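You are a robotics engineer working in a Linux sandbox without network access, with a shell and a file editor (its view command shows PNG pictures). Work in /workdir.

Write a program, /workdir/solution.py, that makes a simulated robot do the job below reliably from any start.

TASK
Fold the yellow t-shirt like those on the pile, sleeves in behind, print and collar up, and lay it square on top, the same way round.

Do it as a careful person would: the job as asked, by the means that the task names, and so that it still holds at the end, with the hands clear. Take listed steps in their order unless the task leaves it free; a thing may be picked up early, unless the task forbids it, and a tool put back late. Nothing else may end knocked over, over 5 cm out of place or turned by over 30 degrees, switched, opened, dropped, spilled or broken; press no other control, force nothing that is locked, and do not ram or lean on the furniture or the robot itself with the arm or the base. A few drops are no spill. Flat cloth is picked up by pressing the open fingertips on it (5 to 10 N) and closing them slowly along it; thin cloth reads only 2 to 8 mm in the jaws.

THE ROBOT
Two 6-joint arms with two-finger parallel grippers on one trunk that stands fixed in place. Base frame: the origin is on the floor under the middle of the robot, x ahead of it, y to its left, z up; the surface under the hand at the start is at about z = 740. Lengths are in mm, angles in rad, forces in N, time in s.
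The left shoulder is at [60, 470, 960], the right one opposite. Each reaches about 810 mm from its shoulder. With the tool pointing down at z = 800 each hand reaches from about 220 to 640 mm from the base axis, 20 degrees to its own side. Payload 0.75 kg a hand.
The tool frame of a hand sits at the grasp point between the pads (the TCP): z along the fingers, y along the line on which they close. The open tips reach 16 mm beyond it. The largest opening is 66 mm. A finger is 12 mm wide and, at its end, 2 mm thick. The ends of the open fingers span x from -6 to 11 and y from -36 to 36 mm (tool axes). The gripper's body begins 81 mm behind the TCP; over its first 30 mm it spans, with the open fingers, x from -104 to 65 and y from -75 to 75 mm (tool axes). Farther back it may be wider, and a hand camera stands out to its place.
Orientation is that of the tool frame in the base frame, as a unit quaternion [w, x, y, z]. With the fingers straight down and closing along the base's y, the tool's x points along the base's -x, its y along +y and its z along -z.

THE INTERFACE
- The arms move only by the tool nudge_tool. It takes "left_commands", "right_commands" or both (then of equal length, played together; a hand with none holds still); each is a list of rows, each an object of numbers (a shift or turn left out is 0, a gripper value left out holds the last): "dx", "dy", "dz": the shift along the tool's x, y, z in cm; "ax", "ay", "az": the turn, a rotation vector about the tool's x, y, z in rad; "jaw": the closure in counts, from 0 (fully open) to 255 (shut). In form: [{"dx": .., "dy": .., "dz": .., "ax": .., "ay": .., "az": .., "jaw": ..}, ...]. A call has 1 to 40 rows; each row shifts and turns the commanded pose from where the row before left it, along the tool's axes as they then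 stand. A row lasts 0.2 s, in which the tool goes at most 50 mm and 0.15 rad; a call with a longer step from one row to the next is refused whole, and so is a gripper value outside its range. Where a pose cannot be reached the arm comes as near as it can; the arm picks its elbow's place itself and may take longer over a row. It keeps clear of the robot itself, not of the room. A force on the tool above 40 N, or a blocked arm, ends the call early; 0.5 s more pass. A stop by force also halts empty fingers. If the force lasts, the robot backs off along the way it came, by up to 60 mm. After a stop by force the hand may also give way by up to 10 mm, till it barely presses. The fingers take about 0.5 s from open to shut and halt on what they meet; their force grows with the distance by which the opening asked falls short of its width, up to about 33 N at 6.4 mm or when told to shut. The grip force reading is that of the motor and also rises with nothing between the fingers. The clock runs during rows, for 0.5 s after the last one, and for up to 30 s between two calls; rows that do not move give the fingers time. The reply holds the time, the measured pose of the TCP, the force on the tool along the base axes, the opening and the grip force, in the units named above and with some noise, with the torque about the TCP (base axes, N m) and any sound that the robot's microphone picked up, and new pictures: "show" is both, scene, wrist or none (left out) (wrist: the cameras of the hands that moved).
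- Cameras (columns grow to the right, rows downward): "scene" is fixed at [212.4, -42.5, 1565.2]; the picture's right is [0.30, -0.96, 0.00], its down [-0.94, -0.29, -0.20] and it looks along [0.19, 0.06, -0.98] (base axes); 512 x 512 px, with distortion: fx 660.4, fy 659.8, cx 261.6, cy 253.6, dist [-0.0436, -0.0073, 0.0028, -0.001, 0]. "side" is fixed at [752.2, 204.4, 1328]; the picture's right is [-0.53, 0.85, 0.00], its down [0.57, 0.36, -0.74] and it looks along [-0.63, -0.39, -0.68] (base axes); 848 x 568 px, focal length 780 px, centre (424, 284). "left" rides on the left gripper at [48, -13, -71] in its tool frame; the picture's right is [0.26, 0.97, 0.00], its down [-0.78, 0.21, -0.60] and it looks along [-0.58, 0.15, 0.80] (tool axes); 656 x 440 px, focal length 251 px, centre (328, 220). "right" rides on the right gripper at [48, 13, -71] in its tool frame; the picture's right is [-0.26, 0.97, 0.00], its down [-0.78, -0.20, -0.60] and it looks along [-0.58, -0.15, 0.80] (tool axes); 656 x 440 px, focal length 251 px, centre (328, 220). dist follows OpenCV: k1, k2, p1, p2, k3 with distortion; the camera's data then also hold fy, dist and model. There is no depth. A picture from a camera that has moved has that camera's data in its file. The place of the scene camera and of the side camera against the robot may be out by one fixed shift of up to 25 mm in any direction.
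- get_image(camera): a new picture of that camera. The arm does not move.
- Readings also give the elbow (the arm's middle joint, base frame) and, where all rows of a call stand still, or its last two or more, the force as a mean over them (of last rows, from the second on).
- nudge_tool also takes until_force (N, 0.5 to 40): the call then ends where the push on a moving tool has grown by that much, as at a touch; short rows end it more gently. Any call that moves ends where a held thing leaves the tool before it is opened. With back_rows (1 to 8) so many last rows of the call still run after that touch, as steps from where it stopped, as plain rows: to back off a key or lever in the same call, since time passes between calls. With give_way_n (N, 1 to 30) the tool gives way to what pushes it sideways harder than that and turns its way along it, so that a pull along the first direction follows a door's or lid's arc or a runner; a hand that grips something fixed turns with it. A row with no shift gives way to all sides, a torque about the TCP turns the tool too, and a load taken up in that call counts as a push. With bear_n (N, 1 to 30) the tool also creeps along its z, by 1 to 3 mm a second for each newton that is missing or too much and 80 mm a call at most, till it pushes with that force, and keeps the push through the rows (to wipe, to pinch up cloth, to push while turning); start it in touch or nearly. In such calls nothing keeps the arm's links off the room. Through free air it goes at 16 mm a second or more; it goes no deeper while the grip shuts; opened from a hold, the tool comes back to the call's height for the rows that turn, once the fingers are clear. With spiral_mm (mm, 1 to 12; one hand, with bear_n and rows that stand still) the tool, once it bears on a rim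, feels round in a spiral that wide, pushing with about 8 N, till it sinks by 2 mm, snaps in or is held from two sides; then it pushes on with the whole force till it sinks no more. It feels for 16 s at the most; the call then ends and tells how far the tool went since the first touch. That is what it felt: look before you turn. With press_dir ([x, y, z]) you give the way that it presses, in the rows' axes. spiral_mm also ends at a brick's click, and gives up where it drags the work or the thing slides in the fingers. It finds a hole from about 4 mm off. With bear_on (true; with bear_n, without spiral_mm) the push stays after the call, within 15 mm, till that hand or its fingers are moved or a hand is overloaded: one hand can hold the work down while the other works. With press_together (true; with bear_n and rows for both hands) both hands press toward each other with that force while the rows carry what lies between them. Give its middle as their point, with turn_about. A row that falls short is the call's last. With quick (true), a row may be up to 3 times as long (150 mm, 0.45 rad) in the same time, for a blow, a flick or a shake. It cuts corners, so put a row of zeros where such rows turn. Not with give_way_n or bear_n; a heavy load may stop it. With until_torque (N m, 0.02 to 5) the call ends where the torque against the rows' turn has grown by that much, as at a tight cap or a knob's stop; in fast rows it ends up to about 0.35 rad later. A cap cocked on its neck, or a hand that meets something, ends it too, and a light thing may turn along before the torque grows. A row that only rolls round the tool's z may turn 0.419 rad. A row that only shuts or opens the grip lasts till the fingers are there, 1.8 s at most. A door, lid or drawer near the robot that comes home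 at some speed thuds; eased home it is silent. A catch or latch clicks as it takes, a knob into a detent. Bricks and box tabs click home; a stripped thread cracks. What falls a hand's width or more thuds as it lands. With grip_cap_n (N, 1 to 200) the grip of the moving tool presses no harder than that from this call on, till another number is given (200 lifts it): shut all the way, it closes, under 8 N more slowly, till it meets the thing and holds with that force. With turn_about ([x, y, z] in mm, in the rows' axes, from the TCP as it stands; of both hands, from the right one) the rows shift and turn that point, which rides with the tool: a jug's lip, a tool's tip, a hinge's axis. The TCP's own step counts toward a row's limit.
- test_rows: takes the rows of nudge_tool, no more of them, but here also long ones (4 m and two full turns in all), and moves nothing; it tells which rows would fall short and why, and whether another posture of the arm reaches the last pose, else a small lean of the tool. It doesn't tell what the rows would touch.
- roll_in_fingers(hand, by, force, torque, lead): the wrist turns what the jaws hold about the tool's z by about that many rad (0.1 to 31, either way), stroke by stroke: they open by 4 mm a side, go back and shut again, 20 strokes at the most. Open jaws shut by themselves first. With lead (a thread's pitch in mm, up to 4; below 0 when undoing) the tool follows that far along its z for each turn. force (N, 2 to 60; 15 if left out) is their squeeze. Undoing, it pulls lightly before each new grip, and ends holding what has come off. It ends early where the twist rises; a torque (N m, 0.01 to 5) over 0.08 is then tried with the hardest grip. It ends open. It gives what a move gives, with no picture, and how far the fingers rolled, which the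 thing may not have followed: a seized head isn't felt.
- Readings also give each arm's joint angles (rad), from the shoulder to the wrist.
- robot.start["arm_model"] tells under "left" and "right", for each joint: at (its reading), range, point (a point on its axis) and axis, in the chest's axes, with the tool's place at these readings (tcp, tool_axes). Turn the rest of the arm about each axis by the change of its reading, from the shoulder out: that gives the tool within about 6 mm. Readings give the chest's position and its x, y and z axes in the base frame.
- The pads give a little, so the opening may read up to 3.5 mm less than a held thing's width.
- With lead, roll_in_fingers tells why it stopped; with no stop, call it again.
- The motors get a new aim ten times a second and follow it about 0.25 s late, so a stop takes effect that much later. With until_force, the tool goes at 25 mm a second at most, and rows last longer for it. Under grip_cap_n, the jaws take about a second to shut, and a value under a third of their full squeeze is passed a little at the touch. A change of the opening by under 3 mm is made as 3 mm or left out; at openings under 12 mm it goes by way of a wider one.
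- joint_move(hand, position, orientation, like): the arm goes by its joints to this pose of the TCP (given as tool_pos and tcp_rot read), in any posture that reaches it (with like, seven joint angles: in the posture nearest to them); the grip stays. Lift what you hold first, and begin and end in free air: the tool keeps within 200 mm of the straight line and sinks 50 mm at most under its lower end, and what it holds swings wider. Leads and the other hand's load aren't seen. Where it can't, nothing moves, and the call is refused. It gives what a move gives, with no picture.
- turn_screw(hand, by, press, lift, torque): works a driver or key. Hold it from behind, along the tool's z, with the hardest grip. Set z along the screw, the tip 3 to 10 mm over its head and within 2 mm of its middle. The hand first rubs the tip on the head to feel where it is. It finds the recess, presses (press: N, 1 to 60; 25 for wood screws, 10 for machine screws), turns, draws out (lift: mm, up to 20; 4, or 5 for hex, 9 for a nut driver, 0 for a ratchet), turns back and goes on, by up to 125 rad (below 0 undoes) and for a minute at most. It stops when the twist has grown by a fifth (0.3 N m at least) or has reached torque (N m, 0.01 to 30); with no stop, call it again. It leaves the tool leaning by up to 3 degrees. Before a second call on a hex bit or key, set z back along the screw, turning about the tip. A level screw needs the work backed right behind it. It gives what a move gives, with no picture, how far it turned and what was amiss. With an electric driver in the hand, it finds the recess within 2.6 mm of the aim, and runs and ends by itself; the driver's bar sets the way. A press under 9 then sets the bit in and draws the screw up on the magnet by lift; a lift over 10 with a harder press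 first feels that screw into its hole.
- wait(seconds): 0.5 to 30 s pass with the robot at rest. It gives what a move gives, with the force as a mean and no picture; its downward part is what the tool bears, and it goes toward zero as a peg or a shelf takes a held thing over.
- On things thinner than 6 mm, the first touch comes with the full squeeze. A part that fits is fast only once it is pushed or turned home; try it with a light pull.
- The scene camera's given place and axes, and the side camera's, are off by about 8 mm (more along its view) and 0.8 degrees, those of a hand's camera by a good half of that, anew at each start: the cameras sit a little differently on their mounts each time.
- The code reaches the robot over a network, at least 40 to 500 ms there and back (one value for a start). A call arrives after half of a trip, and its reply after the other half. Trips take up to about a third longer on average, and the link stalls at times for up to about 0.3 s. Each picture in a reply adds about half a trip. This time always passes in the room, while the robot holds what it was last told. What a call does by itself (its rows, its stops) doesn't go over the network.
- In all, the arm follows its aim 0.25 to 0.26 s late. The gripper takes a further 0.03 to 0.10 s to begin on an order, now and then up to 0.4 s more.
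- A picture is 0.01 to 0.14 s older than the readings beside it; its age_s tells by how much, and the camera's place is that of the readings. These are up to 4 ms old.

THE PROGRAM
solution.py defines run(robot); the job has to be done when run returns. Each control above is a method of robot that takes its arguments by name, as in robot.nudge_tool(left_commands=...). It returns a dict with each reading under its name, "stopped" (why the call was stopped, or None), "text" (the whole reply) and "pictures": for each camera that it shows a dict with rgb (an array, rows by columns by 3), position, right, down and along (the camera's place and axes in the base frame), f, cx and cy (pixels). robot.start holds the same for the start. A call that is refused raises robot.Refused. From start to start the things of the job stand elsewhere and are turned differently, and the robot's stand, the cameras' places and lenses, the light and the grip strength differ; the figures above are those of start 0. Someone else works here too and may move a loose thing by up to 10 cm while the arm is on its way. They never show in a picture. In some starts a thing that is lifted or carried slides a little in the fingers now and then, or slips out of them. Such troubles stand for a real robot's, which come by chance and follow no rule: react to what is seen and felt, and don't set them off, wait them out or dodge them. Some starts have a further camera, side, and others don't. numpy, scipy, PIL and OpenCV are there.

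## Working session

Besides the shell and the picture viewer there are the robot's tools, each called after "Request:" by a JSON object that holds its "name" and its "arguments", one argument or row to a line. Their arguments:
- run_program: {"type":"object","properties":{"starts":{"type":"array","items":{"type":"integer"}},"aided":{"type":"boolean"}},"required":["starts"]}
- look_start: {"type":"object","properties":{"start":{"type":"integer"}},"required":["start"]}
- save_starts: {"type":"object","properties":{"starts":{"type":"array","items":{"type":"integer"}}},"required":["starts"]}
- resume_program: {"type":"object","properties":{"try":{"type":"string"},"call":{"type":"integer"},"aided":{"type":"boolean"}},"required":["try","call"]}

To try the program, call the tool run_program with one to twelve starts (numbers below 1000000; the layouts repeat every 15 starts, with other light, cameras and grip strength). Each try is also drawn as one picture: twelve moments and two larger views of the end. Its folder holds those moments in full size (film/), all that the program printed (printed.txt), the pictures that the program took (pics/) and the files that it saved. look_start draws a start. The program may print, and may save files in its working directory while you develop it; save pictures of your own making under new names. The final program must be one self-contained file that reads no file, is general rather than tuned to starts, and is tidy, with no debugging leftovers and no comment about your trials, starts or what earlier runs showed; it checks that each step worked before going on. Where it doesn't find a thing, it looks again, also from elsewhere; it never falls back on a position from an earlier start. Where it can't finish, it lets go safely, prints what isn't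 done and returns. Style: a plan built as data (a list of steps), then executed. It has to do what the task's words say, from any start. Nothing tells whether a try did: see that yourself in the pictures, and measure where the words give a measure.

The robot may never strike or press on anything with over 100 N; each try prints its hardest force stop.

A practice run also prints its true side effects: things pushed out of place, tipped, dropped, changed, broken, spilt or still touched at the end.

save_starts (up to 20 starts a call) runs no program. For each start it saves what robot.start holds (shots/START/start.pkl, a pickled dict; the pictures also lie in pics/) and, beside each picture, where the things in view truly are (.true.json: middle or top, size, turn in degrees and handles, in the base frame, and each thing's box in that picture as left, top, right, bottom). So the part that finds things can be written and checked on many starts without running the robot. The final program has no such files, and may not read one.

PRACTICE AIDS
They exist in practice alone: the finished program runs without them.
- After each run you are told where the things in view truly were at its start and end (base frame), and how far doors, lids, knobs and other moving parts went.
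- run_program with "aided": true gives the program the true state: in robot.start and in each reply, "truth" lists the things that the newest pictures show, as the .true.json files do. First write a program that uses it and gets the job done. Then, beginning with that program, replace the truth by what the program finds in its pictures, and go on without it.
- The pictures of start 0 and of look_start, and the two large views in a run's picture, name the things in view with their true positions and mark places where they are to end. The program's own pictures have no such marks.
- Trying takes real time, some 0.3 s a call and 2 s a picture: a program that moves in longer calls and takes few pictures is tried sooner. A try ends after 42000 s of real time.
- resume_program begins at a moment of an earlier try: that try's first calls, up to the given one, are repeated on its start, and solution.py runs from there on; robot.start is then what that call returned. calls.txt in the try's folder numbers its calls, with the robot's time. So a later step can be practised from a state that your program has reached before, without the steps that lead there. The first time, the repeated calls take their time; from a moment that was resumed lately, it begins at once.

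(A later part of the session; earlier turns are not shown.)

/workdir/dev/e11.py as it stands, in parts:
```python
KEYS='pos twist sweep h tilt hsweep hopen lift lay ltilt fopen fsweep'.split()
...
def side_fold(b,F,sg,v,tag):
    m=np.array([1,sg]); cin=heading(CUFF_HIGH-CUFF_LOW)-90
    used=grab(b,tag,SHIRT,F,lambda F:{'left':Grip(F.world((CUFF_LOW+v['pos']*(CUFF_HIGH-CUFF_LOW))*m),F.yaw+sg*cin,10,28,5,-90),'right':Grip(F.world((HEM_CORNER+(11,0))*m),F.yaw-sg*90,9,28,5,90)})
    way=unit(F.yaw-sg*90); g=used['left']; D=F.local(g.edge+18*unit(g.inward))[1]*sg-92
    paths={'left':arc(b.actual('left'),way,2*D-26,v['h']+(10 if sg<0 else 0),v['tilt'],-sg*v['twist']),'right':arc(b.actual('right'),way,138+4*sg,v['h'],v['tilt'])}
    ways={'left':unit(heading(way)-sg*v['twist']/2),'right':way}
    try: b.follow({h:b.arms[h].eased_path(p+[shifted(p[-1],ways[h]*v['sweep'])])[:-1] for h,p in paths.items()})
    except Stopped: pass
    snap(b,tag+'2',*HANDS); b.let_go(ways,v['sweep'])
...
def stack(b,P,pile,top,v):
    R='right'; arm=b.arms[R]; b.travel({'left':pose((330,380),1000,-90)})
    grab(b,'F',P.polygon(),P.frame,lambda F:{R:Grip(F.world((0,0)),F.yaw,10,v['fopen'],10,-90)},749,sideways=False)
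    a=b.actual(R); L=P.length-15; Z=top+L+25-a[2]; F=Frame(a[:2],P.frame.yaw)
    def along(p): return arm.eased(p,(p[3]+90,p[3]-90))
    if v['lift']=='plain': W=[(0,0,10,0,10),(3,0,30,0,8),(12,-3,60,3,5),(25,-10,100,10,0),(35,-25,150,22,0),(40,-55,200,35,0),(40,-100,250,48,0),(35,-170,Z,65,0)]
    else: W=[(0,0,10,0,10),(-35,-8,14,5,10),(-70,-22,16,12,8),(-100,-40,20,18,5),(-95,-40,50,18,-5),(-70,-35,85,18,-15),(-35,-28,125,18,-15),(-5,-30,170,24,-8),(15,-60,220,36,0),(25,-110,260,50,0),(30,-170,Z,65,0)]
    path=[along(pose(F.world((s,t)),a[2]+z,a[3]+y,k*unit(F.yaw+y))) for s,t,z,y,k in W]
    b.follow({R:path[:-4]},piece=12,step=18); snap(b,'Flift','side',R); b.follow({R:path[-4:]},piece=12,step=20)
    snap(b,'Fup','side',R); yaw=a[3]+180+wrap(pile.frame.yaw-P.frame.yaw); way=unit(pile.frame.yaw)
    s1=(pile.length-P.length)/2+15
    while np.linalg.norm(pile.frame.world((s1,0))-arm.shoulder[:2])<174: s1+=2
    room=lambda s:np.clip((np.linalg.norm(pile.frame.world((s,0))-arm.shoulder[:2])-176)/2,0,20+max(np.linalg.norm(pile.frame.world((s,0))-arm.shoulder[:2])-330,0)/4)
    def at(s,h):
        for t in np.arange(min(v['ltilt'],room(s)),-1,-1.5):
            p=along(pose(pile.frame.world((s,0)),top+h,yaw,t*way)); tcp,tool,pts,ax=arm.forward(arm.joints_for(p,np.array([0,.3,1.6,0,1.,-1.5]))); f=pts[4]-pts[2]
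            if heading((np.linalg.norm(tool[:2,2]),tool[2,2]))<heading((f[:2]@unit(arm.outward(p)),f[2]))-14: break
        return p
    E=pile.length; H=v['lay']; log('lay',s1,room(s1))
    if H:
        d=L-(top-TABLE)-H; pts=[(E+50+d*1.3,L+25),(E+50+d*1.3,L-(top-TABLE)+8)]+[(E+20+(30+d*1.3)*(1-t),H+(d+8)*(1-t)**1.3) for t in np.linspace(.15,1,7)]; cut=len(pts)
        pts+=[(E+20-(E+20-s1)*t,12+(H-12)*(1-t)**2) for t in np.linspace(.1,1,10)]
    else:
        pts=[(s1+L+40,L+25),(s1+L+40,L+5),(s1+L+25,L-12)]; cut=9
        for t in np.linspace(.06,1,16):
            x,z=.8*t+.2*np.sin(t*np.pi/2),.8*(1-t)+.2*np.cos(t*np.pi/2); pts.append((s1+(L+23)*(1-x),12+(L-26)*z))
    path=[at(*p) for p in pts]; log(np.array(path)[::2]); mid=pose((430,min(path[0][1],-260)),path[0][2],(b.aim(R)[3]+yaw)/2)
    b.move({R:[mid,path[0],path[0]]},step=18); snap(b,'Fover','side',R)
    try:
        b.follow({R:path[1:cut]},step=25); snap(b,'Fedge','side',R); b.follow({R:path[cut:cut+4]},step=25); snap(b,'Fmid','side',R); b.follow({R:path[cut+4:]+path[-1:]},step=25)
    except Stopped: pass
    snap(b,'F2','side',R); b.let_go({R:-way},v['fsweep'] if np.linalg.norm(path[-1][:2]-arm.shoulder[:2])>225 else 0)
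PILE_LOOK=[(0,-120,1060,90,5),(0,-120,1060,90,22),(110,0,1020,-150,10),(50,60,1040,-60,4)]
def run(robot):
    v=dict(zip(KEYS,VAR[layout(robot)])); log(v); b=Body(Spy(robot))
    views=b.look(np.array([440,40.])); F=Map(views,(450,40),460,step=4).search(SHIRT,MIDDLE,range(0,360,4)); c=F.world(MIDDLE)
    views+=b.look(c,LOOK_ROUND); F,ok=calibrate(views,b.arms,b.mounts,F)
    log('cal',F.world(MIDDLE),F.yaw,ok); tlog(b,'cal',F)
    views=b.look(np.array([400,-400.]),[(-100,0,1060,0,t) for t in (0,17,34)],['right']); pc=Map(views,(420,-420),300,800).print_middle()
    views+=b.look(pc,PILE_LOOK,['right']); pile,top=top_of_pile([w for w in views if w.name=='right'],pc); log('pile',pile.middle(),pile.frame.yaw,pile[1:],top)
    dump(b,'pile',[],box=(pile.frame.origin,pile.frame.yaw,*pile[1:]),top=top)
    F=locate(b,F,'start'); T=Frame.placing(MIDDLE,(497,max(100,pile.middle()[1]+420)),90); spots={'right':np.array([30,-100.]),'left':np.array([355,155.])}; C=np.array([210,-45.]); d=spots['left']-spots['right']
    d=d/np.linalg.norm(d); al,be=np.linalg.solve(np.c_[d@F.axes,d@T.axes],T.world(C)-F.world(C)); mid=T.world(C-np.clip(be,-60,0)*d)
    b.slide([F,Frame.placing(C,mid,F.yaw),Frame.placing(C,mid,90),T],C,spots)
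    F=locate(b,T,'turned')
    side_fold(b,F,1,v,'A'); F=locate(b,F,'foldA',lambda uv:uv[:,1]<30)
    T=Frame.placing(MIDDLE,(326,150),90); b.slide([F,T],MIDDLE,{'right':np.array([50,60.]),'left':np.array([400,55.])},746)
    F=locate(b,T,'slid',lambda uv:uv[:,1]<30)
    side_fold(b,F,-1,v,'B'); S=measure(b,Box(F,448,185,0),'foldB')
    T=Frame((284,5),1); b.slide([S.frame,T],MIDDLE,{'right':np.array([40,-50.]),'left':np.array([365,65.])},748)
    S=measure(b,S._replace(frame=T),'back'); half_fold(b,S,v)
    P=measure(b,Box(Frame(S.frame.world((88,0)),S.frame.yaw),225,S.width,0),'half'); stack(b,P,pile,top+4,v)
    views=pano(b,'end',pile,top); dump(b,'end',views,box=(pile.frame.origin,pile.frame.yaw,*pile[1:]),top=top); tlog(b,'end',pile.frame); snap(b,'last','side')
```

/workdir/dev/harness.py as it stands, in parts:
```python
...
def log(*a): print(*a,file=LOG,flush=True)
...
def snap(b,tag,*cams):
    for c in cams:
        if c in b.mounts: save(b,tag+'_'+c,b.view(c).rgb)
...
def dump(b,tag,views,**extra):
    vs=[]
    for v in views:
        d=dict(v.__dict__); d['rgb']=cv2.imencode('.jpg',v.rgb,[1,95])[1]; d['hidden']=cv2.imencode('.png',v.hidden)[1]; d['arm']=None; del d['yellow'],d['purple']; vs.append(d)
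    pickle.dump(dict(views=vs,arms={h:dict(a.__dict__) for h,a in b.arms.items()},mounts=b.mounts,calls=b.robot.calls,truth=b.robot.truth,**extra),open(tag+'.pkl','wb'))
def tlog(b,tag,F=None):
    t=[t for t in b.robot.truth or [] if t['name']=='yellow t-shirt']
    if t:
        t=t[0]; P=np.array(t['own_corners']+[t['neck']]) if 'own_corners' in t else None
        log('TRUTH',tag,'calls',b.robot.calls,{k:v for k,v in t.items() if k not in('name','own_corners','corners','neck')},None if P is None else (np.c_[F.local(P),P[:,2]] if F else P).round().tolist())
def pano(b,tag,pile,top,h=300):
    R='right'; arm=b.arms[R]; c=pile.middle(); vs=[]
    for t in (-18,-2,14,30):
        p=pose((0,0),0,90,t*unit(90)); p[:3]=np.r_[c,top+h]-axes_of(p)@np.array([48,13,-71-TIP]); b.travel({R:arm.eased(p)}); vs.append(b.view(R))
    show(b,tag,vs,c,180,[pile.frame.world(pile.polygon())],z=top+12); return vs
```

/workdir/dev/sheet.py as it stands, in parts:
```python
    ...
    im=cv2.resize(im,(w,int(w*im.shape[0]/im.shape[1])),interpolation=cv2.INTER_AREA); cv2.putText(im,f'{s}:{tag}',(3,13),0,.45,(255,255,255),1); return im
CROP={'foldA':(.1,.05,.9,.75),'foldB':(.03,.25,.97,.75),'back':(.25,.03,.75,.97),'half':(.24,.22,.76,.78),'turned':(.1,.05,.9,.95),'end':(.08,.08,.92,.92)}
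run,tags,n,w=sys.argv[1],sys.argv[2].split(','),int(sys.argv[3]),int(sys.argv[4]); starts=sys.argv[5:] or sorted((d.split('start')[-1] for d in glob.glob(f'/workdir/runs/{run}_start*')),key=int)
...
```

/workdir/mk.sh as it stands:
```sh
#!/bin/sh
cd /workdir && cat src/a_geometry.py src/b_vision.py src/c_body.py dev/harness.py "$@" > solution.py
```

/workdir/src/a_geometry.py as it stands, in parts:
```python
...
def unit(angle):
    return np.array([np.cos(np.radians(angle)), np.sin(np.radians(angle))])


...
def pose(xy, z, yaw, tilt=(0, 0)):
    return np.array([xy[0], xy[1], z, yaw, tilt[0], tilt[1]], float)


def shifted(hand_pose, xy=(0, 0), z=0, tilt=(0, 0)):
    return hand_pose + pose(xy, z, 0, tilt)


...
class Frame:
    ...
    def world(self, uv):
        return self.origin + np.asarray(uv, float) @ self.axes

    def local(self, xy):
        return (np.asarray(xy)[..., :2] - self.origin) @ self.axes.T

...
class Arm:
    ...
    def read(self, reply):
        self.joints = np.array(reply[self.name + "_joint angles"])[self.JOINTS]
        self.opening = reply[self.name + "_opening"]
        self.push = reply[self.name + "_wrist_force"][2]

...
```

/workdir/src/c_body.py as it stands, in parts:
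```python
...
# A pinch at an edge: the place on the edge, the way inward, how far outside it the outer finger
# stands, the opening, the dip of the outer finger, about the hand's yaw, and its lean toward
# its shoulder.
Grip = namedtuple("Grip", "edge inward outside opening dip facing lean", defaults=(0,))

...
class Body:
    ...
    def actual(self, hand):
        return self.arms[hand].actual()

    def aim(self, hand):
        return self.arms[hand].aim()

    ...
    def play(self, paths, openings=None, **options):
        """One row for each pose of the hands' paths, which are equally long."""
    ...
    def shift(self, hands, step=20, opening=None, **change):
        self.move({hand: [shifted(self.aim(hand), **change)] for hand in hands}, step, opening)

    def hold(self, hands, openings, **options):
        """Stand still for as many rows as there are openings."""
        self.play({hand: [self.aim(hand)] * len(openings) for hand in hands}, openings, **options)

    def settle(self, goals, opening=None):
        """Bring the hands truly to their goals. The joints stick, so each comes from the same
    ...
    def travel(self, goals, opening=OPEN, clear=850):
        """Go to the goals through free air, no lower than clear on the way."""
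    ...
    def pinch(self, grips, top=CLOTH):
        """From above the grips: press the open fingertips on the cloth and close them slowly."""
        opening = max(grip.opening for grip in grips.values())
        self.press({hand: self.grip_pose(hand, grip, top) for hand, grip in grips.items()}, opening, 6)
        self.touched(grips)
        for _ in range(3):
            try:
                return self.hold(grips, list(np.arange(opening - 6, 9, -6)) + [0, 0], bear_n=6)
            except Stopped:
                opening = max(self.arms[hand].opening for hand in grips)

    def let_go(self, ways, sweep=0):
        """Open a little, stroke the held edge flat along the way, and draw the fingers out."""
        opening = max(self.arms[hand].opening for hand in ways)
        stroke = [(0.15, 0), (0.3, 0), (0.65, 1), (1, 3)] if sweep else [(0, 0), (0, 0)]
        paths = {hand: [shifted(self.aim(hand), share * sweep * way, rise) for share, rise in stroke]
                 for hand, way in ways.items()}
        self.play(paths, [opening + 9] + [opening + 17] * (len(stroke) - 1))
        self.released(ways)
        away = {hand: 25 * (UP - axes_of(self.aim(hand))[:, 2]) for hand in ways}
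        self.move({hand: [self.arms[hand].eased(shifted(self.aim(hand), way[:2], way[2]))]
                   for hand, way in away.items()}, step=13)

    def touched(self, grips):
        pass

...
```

View /workdir/tmp/m1.png

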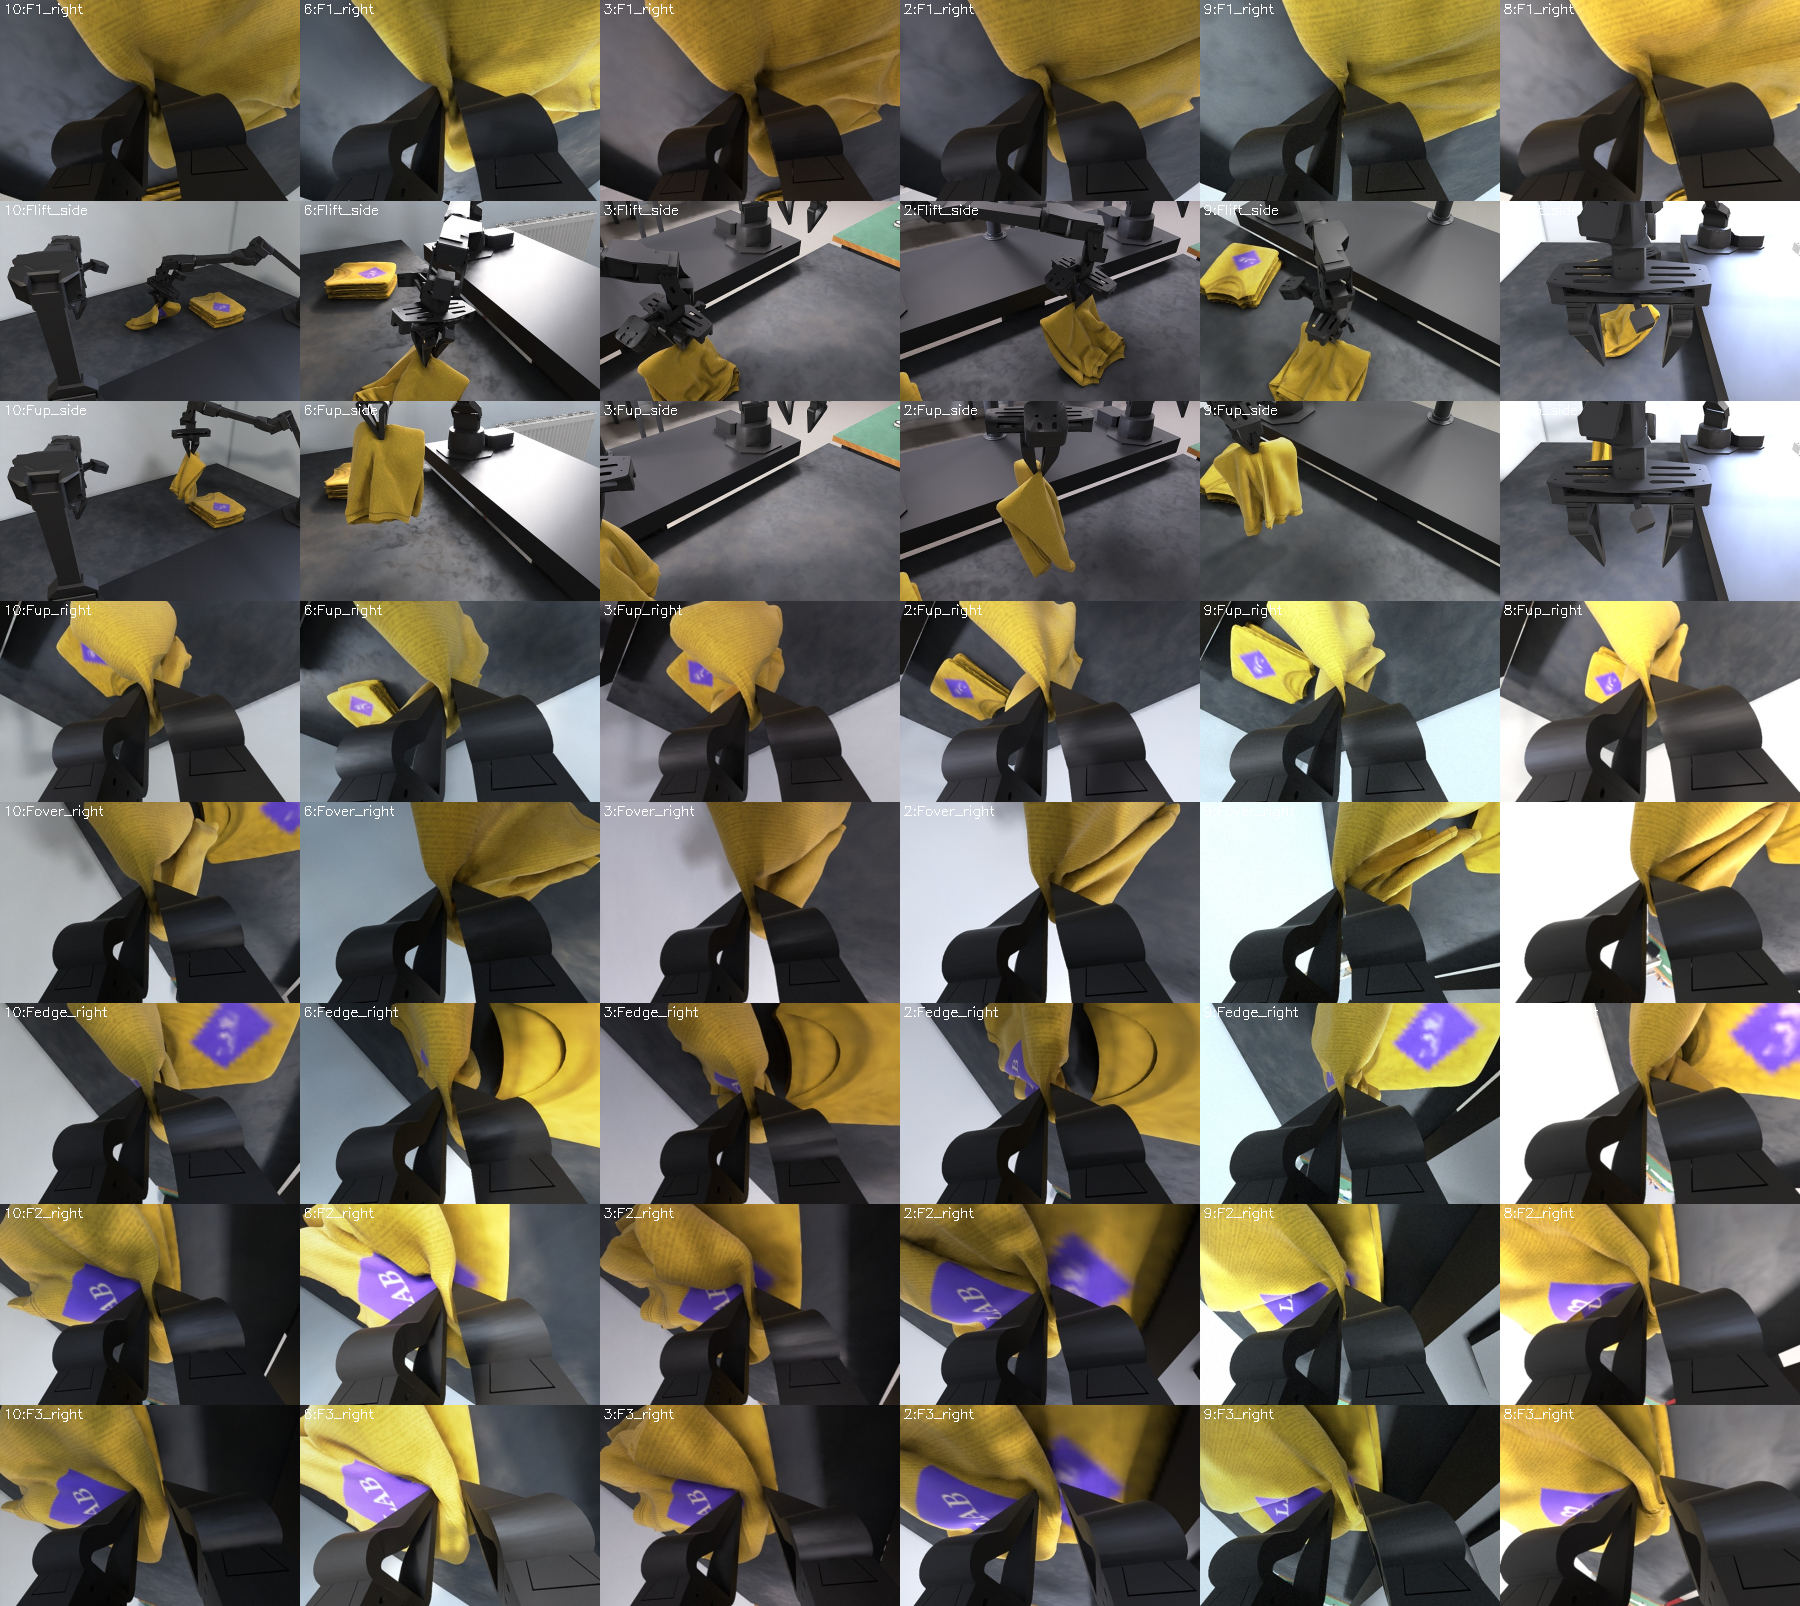

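View /workdir/tmp/m.png

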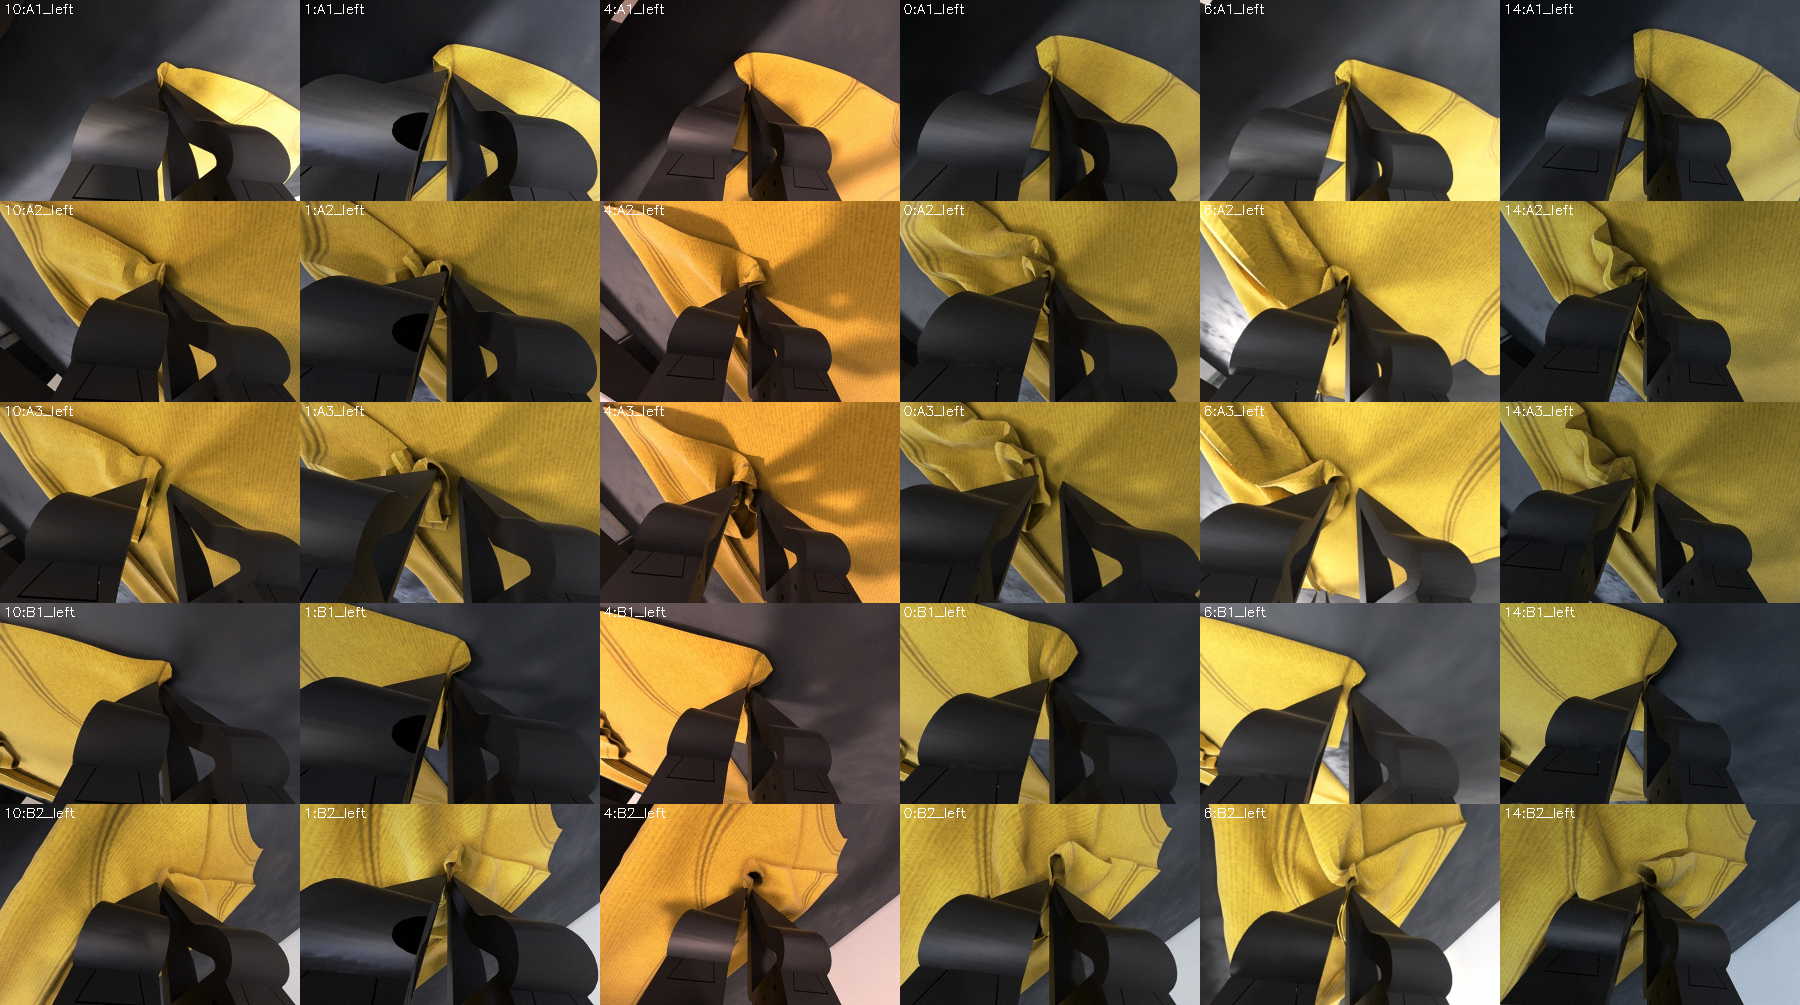

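```bash
cd /workdir; grep -B3 -A2 '!!' runs/013_start11/log.txt | cut -c1-220; for s in 10 6 3; do grep -E "^pile|^lay|TRUTH end|TRUTH half|F right|stack>follow" runs/013_start$s/log.txt | cut -c1-260 | sed -n '1,3p;6p;$p'; grep "stack>follow" runs/013_start$s/log.txt | tail -1;  grep "grab>pinch>hold" runs/013_start$s/log.txt | tail -1; done; python3 - <<'E'
import cv2,glob,numpy as np
g=lambda r,s,t:cv2.resize(cv2.imread(glob.glob(f'/workdir/runs/{r}_start{s}/s*_{t}.jpg')[0]),(600,402))
a=np.hstack([g('013',11,'B1_right'),g('013',10,'B1_right'),g('012',11,'A1_right')])
b=np.hstack([g('013',11,'B2_right'),g('013',10,'last_side'),g('013',6,'last_side')])
cv2.imwrite('/workdir/tmp/m.png',np.vstack([a,b]))
E
```

```text
#147 t=194 w=5838 press>shift>move l [ 553.   230.5  745.7 -121.3   -4.5    2.7] e[-1.7 -7.   3.9] Fz1.9 o27.9 | r [491.1 -61.3 744.1  93.1  -6.1  15.6] e[1.6 0.5 4.5] Fz3.7 o27.9
#148 t=196 w=5853 pinch>press>hold l [ 553.4  230.3  741.7 -121.2   -4.4    2.6] e[-0.8 -7.6  7. ] Fz7.6 o27.0 | r [492.5 -61.8 744.1  92.9  -5.9  15.7] e[ 3.2 -0.7  7. ] Fz9.7 o27.3
#149 t=198 w=5892 grab>pinch>hold l [ 554.7  230.1  741.6 -121.    -4.1    2.6] e[ 0.6 -7.8  7. ] Fz8.0 o2.5 | r [492.4 -58.5 744.7  92.9  -5.8  16.3] e[3.1 2.8 7. ] Fz9.4 o1.9
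   !! stopped in row 6 (right hand): the held thing left the tool; the commanded pose is now the measured one
#152 t=202 w=5939 side_fold>follow>move l [ 492.9  234.6  805.3 -105.1    4.5    7.2] e[0. 0. 0.] Fz0.1 o2.5 | r [455.9 -65.5 770.7  93.1   5.   10.3] e[0. 0. 0.] Fz1.1 o0.0
#155 t=204 w=5960 <module>>side_fold>let_go l [ 477.9  223.8  803.5 -105.2    4.3    7.3] e[ 1.7  0.3 -4.8] Fz-3.0 o18.9 | r [436.9 -67.3 765.5  93.    4.6  10. ] e[ 1.  -1.4 -8.2] Fz-3.3 o19.5
pile [ 392.6 -292.6] -4.261085505036863 (np.float64(221.53954818658286), np.float64(181.51007195122733), np.float64(13.318831914715972)) 795
TRUTH half calls 231 {'centre': [475.0, 11.0, 751.0], 'top_z': 775.0, 'lies_open': 0.29} [[210.0, -5.0, 744.0], [196.0, 27.0, 745.0], [127.0, -32.0, 745.0], [124.0, 38.0, 750.0], [210.0, -6.0, 741.0]]
F right local [-2.  -0.1] 2.1 1.0
#248 t=402 w=7651 stack>follow>move r [447.5 -84.6 997.6 -42.9   4.5   5.4] e[  0.9   9.  -15.8] Fz3.4 o5.0
TRUTH end calls 278 {'centre': [369.0, -291.0, 818.0], 'top_z': 853.0, 'lies_open': 0.26} [[194.0, 4.0, 818.0], [185.0, -20.0, 813.0], [121.0, 26.0, 829.0], [111.0, -29.0, 814.0], [195.0, -5.0, 845.0]]
#265 t=424 w=7922 stack>follow>move r [ 298.6 -284.1  812.8   84.2   19.4   -0.4] e[9.2 9.3 1.9] Fz5.5 o4.9
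#242 t=394 w=7537 grab>pinch>hold r [405.3  10.5 745.1 -90.2  10.9   1. ] e[10.  10.4  7. ] Fz8.8 o5.8
pile [ 434.9 -529.6] -24.62689846207406 (np.float64(222.0823380906954), np.float64(182.67995438699265), np.float64(19.83425861448725)) 795
TRUTH half calls 230 {'centre': [461.0, 30.0, 753.0], 'top_z': 785.0, 'lies_open': 0.27} [[201.0, -12.0, 745.0], [192.0, 15.0, 743.0], [114.0, -18.0, 744.0], [114.0, 31.0, 765.0], [207.0, 11.0, 742.0]]
F right local [-1.8 -0.1] 0.6 1.0
#247 t=297 w=7123 stack>follow>move r [ 442.2  -60.3 1003.3  -41.3    6.     6.3] e[  2.8   5.9 -17.4] Fz2.0 o5.9
TRUTH end calls 278 {'centre': [413.0, -507.0, 817.0], 'top_z': 838.0, 'lies_open': 0.27} [[194.0, 55.0, 810.0], [185.0, -1.0, 810.0], [103.0, 44.0, 832.0], [101.0, -16.0, 817.0], [192.0, 1.0, 815.0]]
#265 t=321 w=7519 stack>follow>move r [ 349.6 -489.4  813.8   64.7   18.4   -7.3] e[9.4 3.5 0.4] Fz3.6 o4.7
#241 t=291 w=7009 grab>pinch>hold r [395.7  31.  745.8 -88.8  11.3   1.3] e[10.7  5.2  7. ] Fz10.2 o7.0
pile [ 416.6 -332.7] -8.477787788037507 (np.float64(221.2783400196185), np.float64(181.9474891259387), np.float64(18.112408141143646)) 798
TRUTH half calls 225 {'centre': [463.0, 9.0, 754.0], 'top_z': 784.0, 'lies_open': 0.27} [[203.0, 3.0, 745.0], [186.0, 47.0, 746.0], [105.0, -37.0, 746.0], [113.0, 33.0, 759.0], [196.0, -5.0, 742.0]]
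F right local [-1.8 -0.1] 4.8 1.0
#242 t=316 w=7088 stack>follow>move r [ 423.9  -91.9 1006.8  -42.8    0.2    0.8] e[ -0.1   1.  -19.5] Fz-2.7 o6.2
TRUTH end calls 272 {'centre': [385.0, -328.0, 818.0], 'top_z': 851.0, 'lies_open': 0.25} [[204.0, 19.0, 819.0], [195.0, -41.0, 813.0], [91.0, 37.0, 820.0], [97.0, -23.0, 808.0], [173.0, -2.0, 841.0]]
#259 t=336 w=7457 stack>follow>move r [ 323.2 -316.6  817.8   79.8   20.8   -1.9] e[ 6.3  4.2 -1. ] Fz4.5 o5.1
#236 t=307 w=6945 grab>pinch>hold r [398.7  14.9 745.6 -91.9  10.9   0.8] e[6.5 5.6 7. ] Fz9.0 o6.9
```

View /workdir/tmp/m.png

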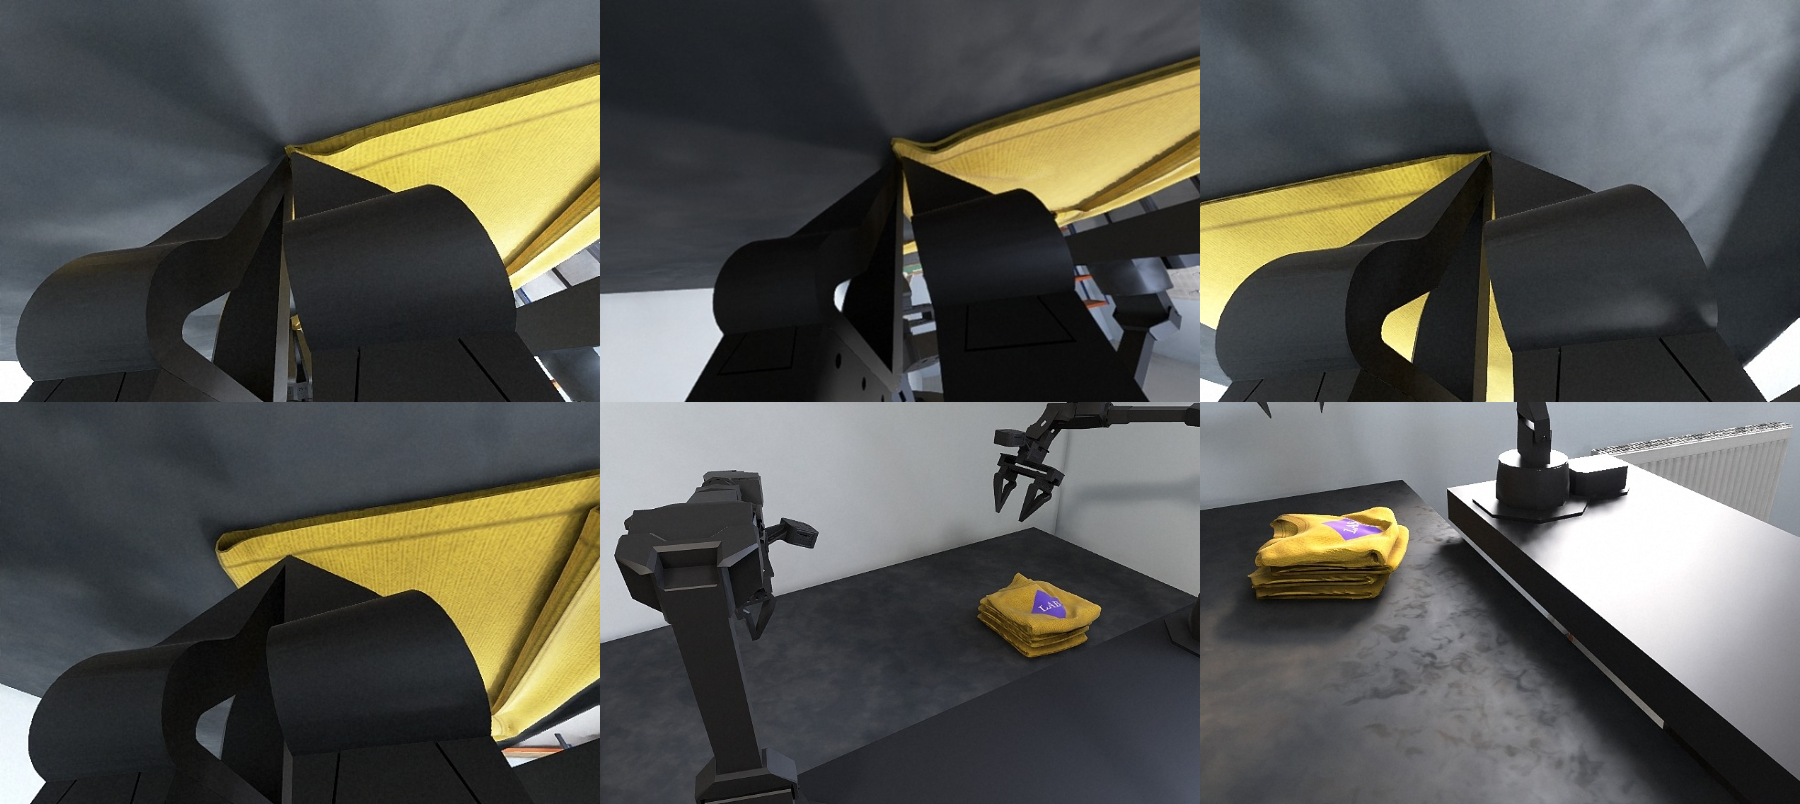

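```bash
cd /workdir; python3 - <<'E'
s=open('src/c_body.py').read()
s=s.replace('''# stands, the opening, the dip of the outer finger, about the hand's yaw, and its lean toward
# its shoulder.
Grip = namedtuple("Grip", "edge inward outside opening dip facing lean", defaults=(0,))''','''# stands, the opening, the dip of the outer finger, about the hand's yaw, its lean toward its
# shoulder, and how far it goes inward as it closes.
Grip = namedtuple("Grip", "edge inward outside opening dip facing lean scoop", defaults=(0, 0))''')
a=s.index("        self.touched(grips)"); b=s.index("    def let_go")
s=s[:a]+'''        self.touched(grips)
        for _ in range(3):
            left = max(self.arms[hand].opening for hand in grips)
            openings = list(np.arange(left - 6, 9, -6)) + [0, 0]
            paths = {hand: [shifted(self.aim(hand), unit(grip.inward) * grip.scoop * (left - gap) / opening)
                            for gap in openings] for hand, grip in grips.items()}
            try:
                return self.play(paths, openings, bear_n=6)
            except Stopped:
                continue

'''+s[b:]
open('src/c_body.py','w').write(s)
s=open('dev/e11.py').read()
a=s.index("KEYS="); b=s.index("def arc")
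s=s[:a]+'''KEYS='pos twist h hsweep fout scoop fdip ltilt d f fsweep'.split()
VAR={0:(.8,65,10,12,8,0,10,20,40,25,25),1:(.85,65,10,12,8,14,10,20,40,25,30),2:(.8,40,10,12,6,26,10,20,40,25,35),3:(.85,40,14,0,8,14,10,45,40,25,30),
     4:(.8,65,14,0,8,14,10,0,40,25,30),5:(.8,20,10,12,6,26,16,45,40,25,35),6:(.85,65,10,20,8,14,16,20,55,35,30),8:(.8,65,6,20,8,14,10,20,25,10,30),
     9:(.9,65,10,12,8,0,16,45,55,35,25),10:(.8,65,10,12,6,26,10,0,55,35,35),11:(.8,40,14,12,8,14,6,30,40,35,30),14:(.85,20,10,12,6,26,6,30,30,20,35)}
for k in VAR: VAR[k]+=(0,30,32,66)
KEYS+='sweep tilt hopen fopen'.split()
'''+s[b:]
s=s.replace("HEM_CORNER+(11,0)","HEM_CORNER+(19,0)").replace("2*D-26","2*D-21").replace("138+4*sg","135+3*sg")
s=s.replace("Grip(F.world((0,0)),F.yaw,10,v['fopen'],10,-90)","Grip(F.world((0,0)),F.yaw,v['fout'],66,v['fdip'],-90,0,v['scoop'])")
s=s.replace("a=b.actual(R); L=P.length-15;","a=b.actual(R); bite=P.frame.local(a)[0]; log('bite',bite,arm.opening); L=P.length-bite;")
a=s.index("    if v['lift']=='plain'"); b=s.index("    path=[along(")
s=s[:a]+"    W=[(0,0,10,0,10),(3,0,30,0,8),(10,-3,60,3,5),(18,-10,100,10,0),(22,-25,140,22,0),(22,-55,180,35,0),(20,-100,225,48,0),(15,-170,Z,65,0)]\n"+s[b:]
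s=s.replace("s1=(pile.length-P.length)/2+15","s1=(pile.length-P.length)/2+bite").replace("E=pile.length; H=v['lay']; log","log")
a=s.index("    if H:\n"); b=s.index("    path=[at(*p)")
s=s[:a]+'''    d,f=v['d'],v['f']; pts=[(s1+L+d,L+25),(s1+L+d,L+5)]+list(np.linspace((s1+L+d-6,L-18),(s1+f,16),13))+[(s1+f*.66,13),(s1+f*.33,12),(s1,11)]; cut=7
'''+s[b:]
s=s.replace("PILE_LOOK=",'''def spread(b,pile,top):
    R='right'
    for u in (175,120):
        p=pose(pile.frame.world((u,0)),top+14,pile.frame.yaw); b.travel({R:shifted(p,z=60)},opening=24); b.settle({R:shifted(p,z=12)},24); b.shift([R],z=-10,step=6)
        b.hold([R],[24]*3,bear_n=2); b.hold([R],[30,36,42,48,54,60,66,66],bear_n=2); snap(b,f'S{u}',R); b.shift([R],z=55,step=15)
PILE_LOOK=''')
s=s.replace("snap(b,'last','side')","snap(b,'last','side')\n    spread(b,pile,top+4); views=pano(b,'end2',pile,top); dump(b,'end2',views,box=(pile.frame.origin,pile.frame.yaw,*pile[1:]),top=top); tlog(b,'end2',pile.frame); snap(b,'last2','side')")
open('dev/e12.py','w').write(s)
E
sed -i "s/'end':(.08,.08,.92,.92)/'end':(.08,.08,.92,.92),'end2':(.08,.08,.92,.92)/" dev/sheet.py
./mk.sh dev/e12.py; for s in 0 1 2 3 4 5 6 8 9 10 11 14; do NW=60 python3 dev/fake.py $s 2>&1 | sed 's/[()]//g' | awk '/time|joint|near|Error|!!/ || ($3+0>14)' | cut -c1-150 | head -6; done;  grep -A11 "^bite" tmp/fake/log.txt | cut -c1-150
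```

```text
0 time 270 warnings 7
    'left', 'short', 16, 250.0, 200.0, 750.0, -60.0, 0.0, 0.0
    'left', 'short', 16, 250.0, 200.0, 760.0, -60.0, 0.0, 0.0
    'left', 'short', 20, 250.0, 180.0, 770.0, -60.0, 0.0, 0.0
1 time 274 warnings 8
    'left', 'short', 20, 250.0, 200.0, 750.0, -60.0, 0.0, 0.0
    'left', 'short', 20, 250.0, 200.0, 760.0, -60.0, 0.0, 0.0
    'left', 'short', 24, 240.0, 190.0, 770.0, -60.0, 0.0, 0.0
2 time 273 warnings 8
    'left', 'short', 16, 250.0, 200.0, 750.0, -60.0, 0.0, 0.0
    'left', 'short', 17, 250.0, 200.0, 750.0, -60.0, 0.0, 0.0
    'left', 'short', 17, 250.0, 200.0, 760.0, -60.0, 0.0, 0.0
    'left', 'short', 21, 250.0, 180.0, 770.0, -60.0, 0.0, 0.0
3 time 268 warnings 11
    'left', 'short', 20, 250.0, 200.0, 740.0, -60.0, 0.0, 0.0
    'left', 'short', 20, 250.0, 200.0, 750.0, -60.0, 0.0, 0.0
    'left', 'short', 20, 250.0, 200.0, 760.0, -60.0, 0.0, 0.0
    'left', 'short', 24, 240.0, 190.0, 770.0, -60.0, 0.0, 0.0
4 time 267 warnings 7
    'left', 'short', 17, 250.0, 210.0, 750.0, -60.0, 0.0, 0.0
    'left', 'short', 17, 250.0, 210.0, 760.0, -60.0, 0.0, 0.0
    'left', 'short', 20, 250.0, 200.0, 770.0, -60.0, 0.0, 0.0
5 time 272 warnings 7
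    'left', 'short', 16, 250.0, 200.0, 750.0, -60.0, 0.0, 0.0
    'left', 'short', 16, 250.0, 200.0, 760.0, -60.0, 0.0, 0.0
    'left', 'short', 20, 250.0, 180.0, 770.0, -60.0, 0.0, 0.0
6 time 275 warnings 9
    'left', 'short', 15, 250.0, 200.0, 750.0, -60.0, -0.0, 0.0
    'left', 'short', 21, 250.0, 200.0, 750.0, -60.0, 0.0, 0.0
    'left', 'short', 21, 250.0, 200.0, 760.0, -60.0, 0.0, 0.0
    'left', 'short', 25, 240.0, 190.0, 770.0, -60.0, 0.0, 0.0
8 time 268 warnings 7
    'left', 'short', 16, 250.0, 200.0, 750.0, -60.0, 0.0, 0.0
    'left', 'short', 16, 250.0, 200.0, 760.0, -60.0, 0.0, 0.0
    'left', 'short', 21, 250.0, 180.0, 770.0, -60.0, 0.0, 0.0
9 time 270 warnings 10
    'left', 'short', 16, 240.0, 210.0, 750.0, -60.0, -0.0, 0.0
    'left', 'short', 23, 240.0, 210.0, 750.0, -60.0, 0.0, 0.0
    'left', 'short', 23, 240.0, 210.0, 760.0, -60.0, 0.0, 0.0
    'left', 'short', 27, 240.0, 190.0, 770.0, -60.0, 0.0, 0.0
10 time 268 warnings 7
    'left', 'short', 16, 250.0, 220.0, 750.0, -60.0, 0.0, 0.0
    'left', 'short', 16, 250.0, 220.0, 760.0, -60.0, 0.0, 0.0
    'left', 'short', 19, 250.0, 210.0, 770.0, -60.0, 0.0, 0.0
11 time 270 warnings 7
    'left', 'short', 16, 250.0, 200.0, 750.0, -60.0, 0.0, 0.0
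    'left', 'short', 16, 250.0, 200.0, 760.0, -60.0, 0.0, 0.0
    'left', 'short', 20, 250.0, 180.0, 770.0, -60.0, 0.0, 0.0
14 time 266 warnings 11
    'left', 'short', 20, 250.0, 220.0, 750.0, -60.0, 0.0, 0.0
    'left', 'short', 20, 250.0, 220.0, 760.0, -60.0, 0.0, 0.0
    'left', 'short', 23, 240.0, 210.0, 770.0, -60.0, 0.0, 0.0
bite 52.24111680488577 3
#223 t=211 w=8704 stack>follow>move r [434.1   3.7 812.7 -86.1  13.2   1.1] e[-0.9 -0.9  0. ] Fz9 o3
#224 t=212 w=8704 stack>follow>move r [442.3  -3.1 852.7 -79.1  14.    2.9] e[-1.  -1.1  0. ] Fz9 o3
#227 t=215 w=8705 stack>follow>move r [445.5 -93.4 977.3 -41.    2.8   3.3] e[-1.6 -1.7 -0.4] Fz9 o3
#228 t=216 w=8705 stack>follow>move r [ 442.1 -163.  1002.4  -24.     0.2    0.2] e[-1.7 -1.8 -0.7] Fz9 o3
lay 53.703759644740536 34.43844358079812
[[ 605.7 -317.7 1002.8   82.8   29.8   -3.8]
 [ 599.8 -317.   959.8   82.8   29.8   -3.8]
 [ 570.6 -313.3  936.6   82.8   29.8   -3.8]
 [ 541.3 -309.6  913.5   82.8   29.8   -3.8]
 [ 512.1 -305.9  890.4   82.8   29.8   -3.8]
 [ 482.9 -302.2  867.3   82.8   29.8   -3.8]
```

```bash
cd /workdir; sed -i 's/(497,max(100,pile.middle()\[1\]+420))/(510,max(100,pile.middle()[1]+415))/' dev/e12.py; ./mk.sh dev/e12.py; for s in 0 1 9 10 14; do NW=60 python3 dev/fake.py $s 2>&1 | sed 's/[()]//g' | awk '/time|joint|near|Error|!!/ || ($3+0>12)' | cut -c1-150 | head -6; done
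```

```text
0 time 272 warnings 2
1 time 275 warnings 3
9 time 272 warnings 6
10 time 269 warnings 2
14 time 268 warnings 5
```

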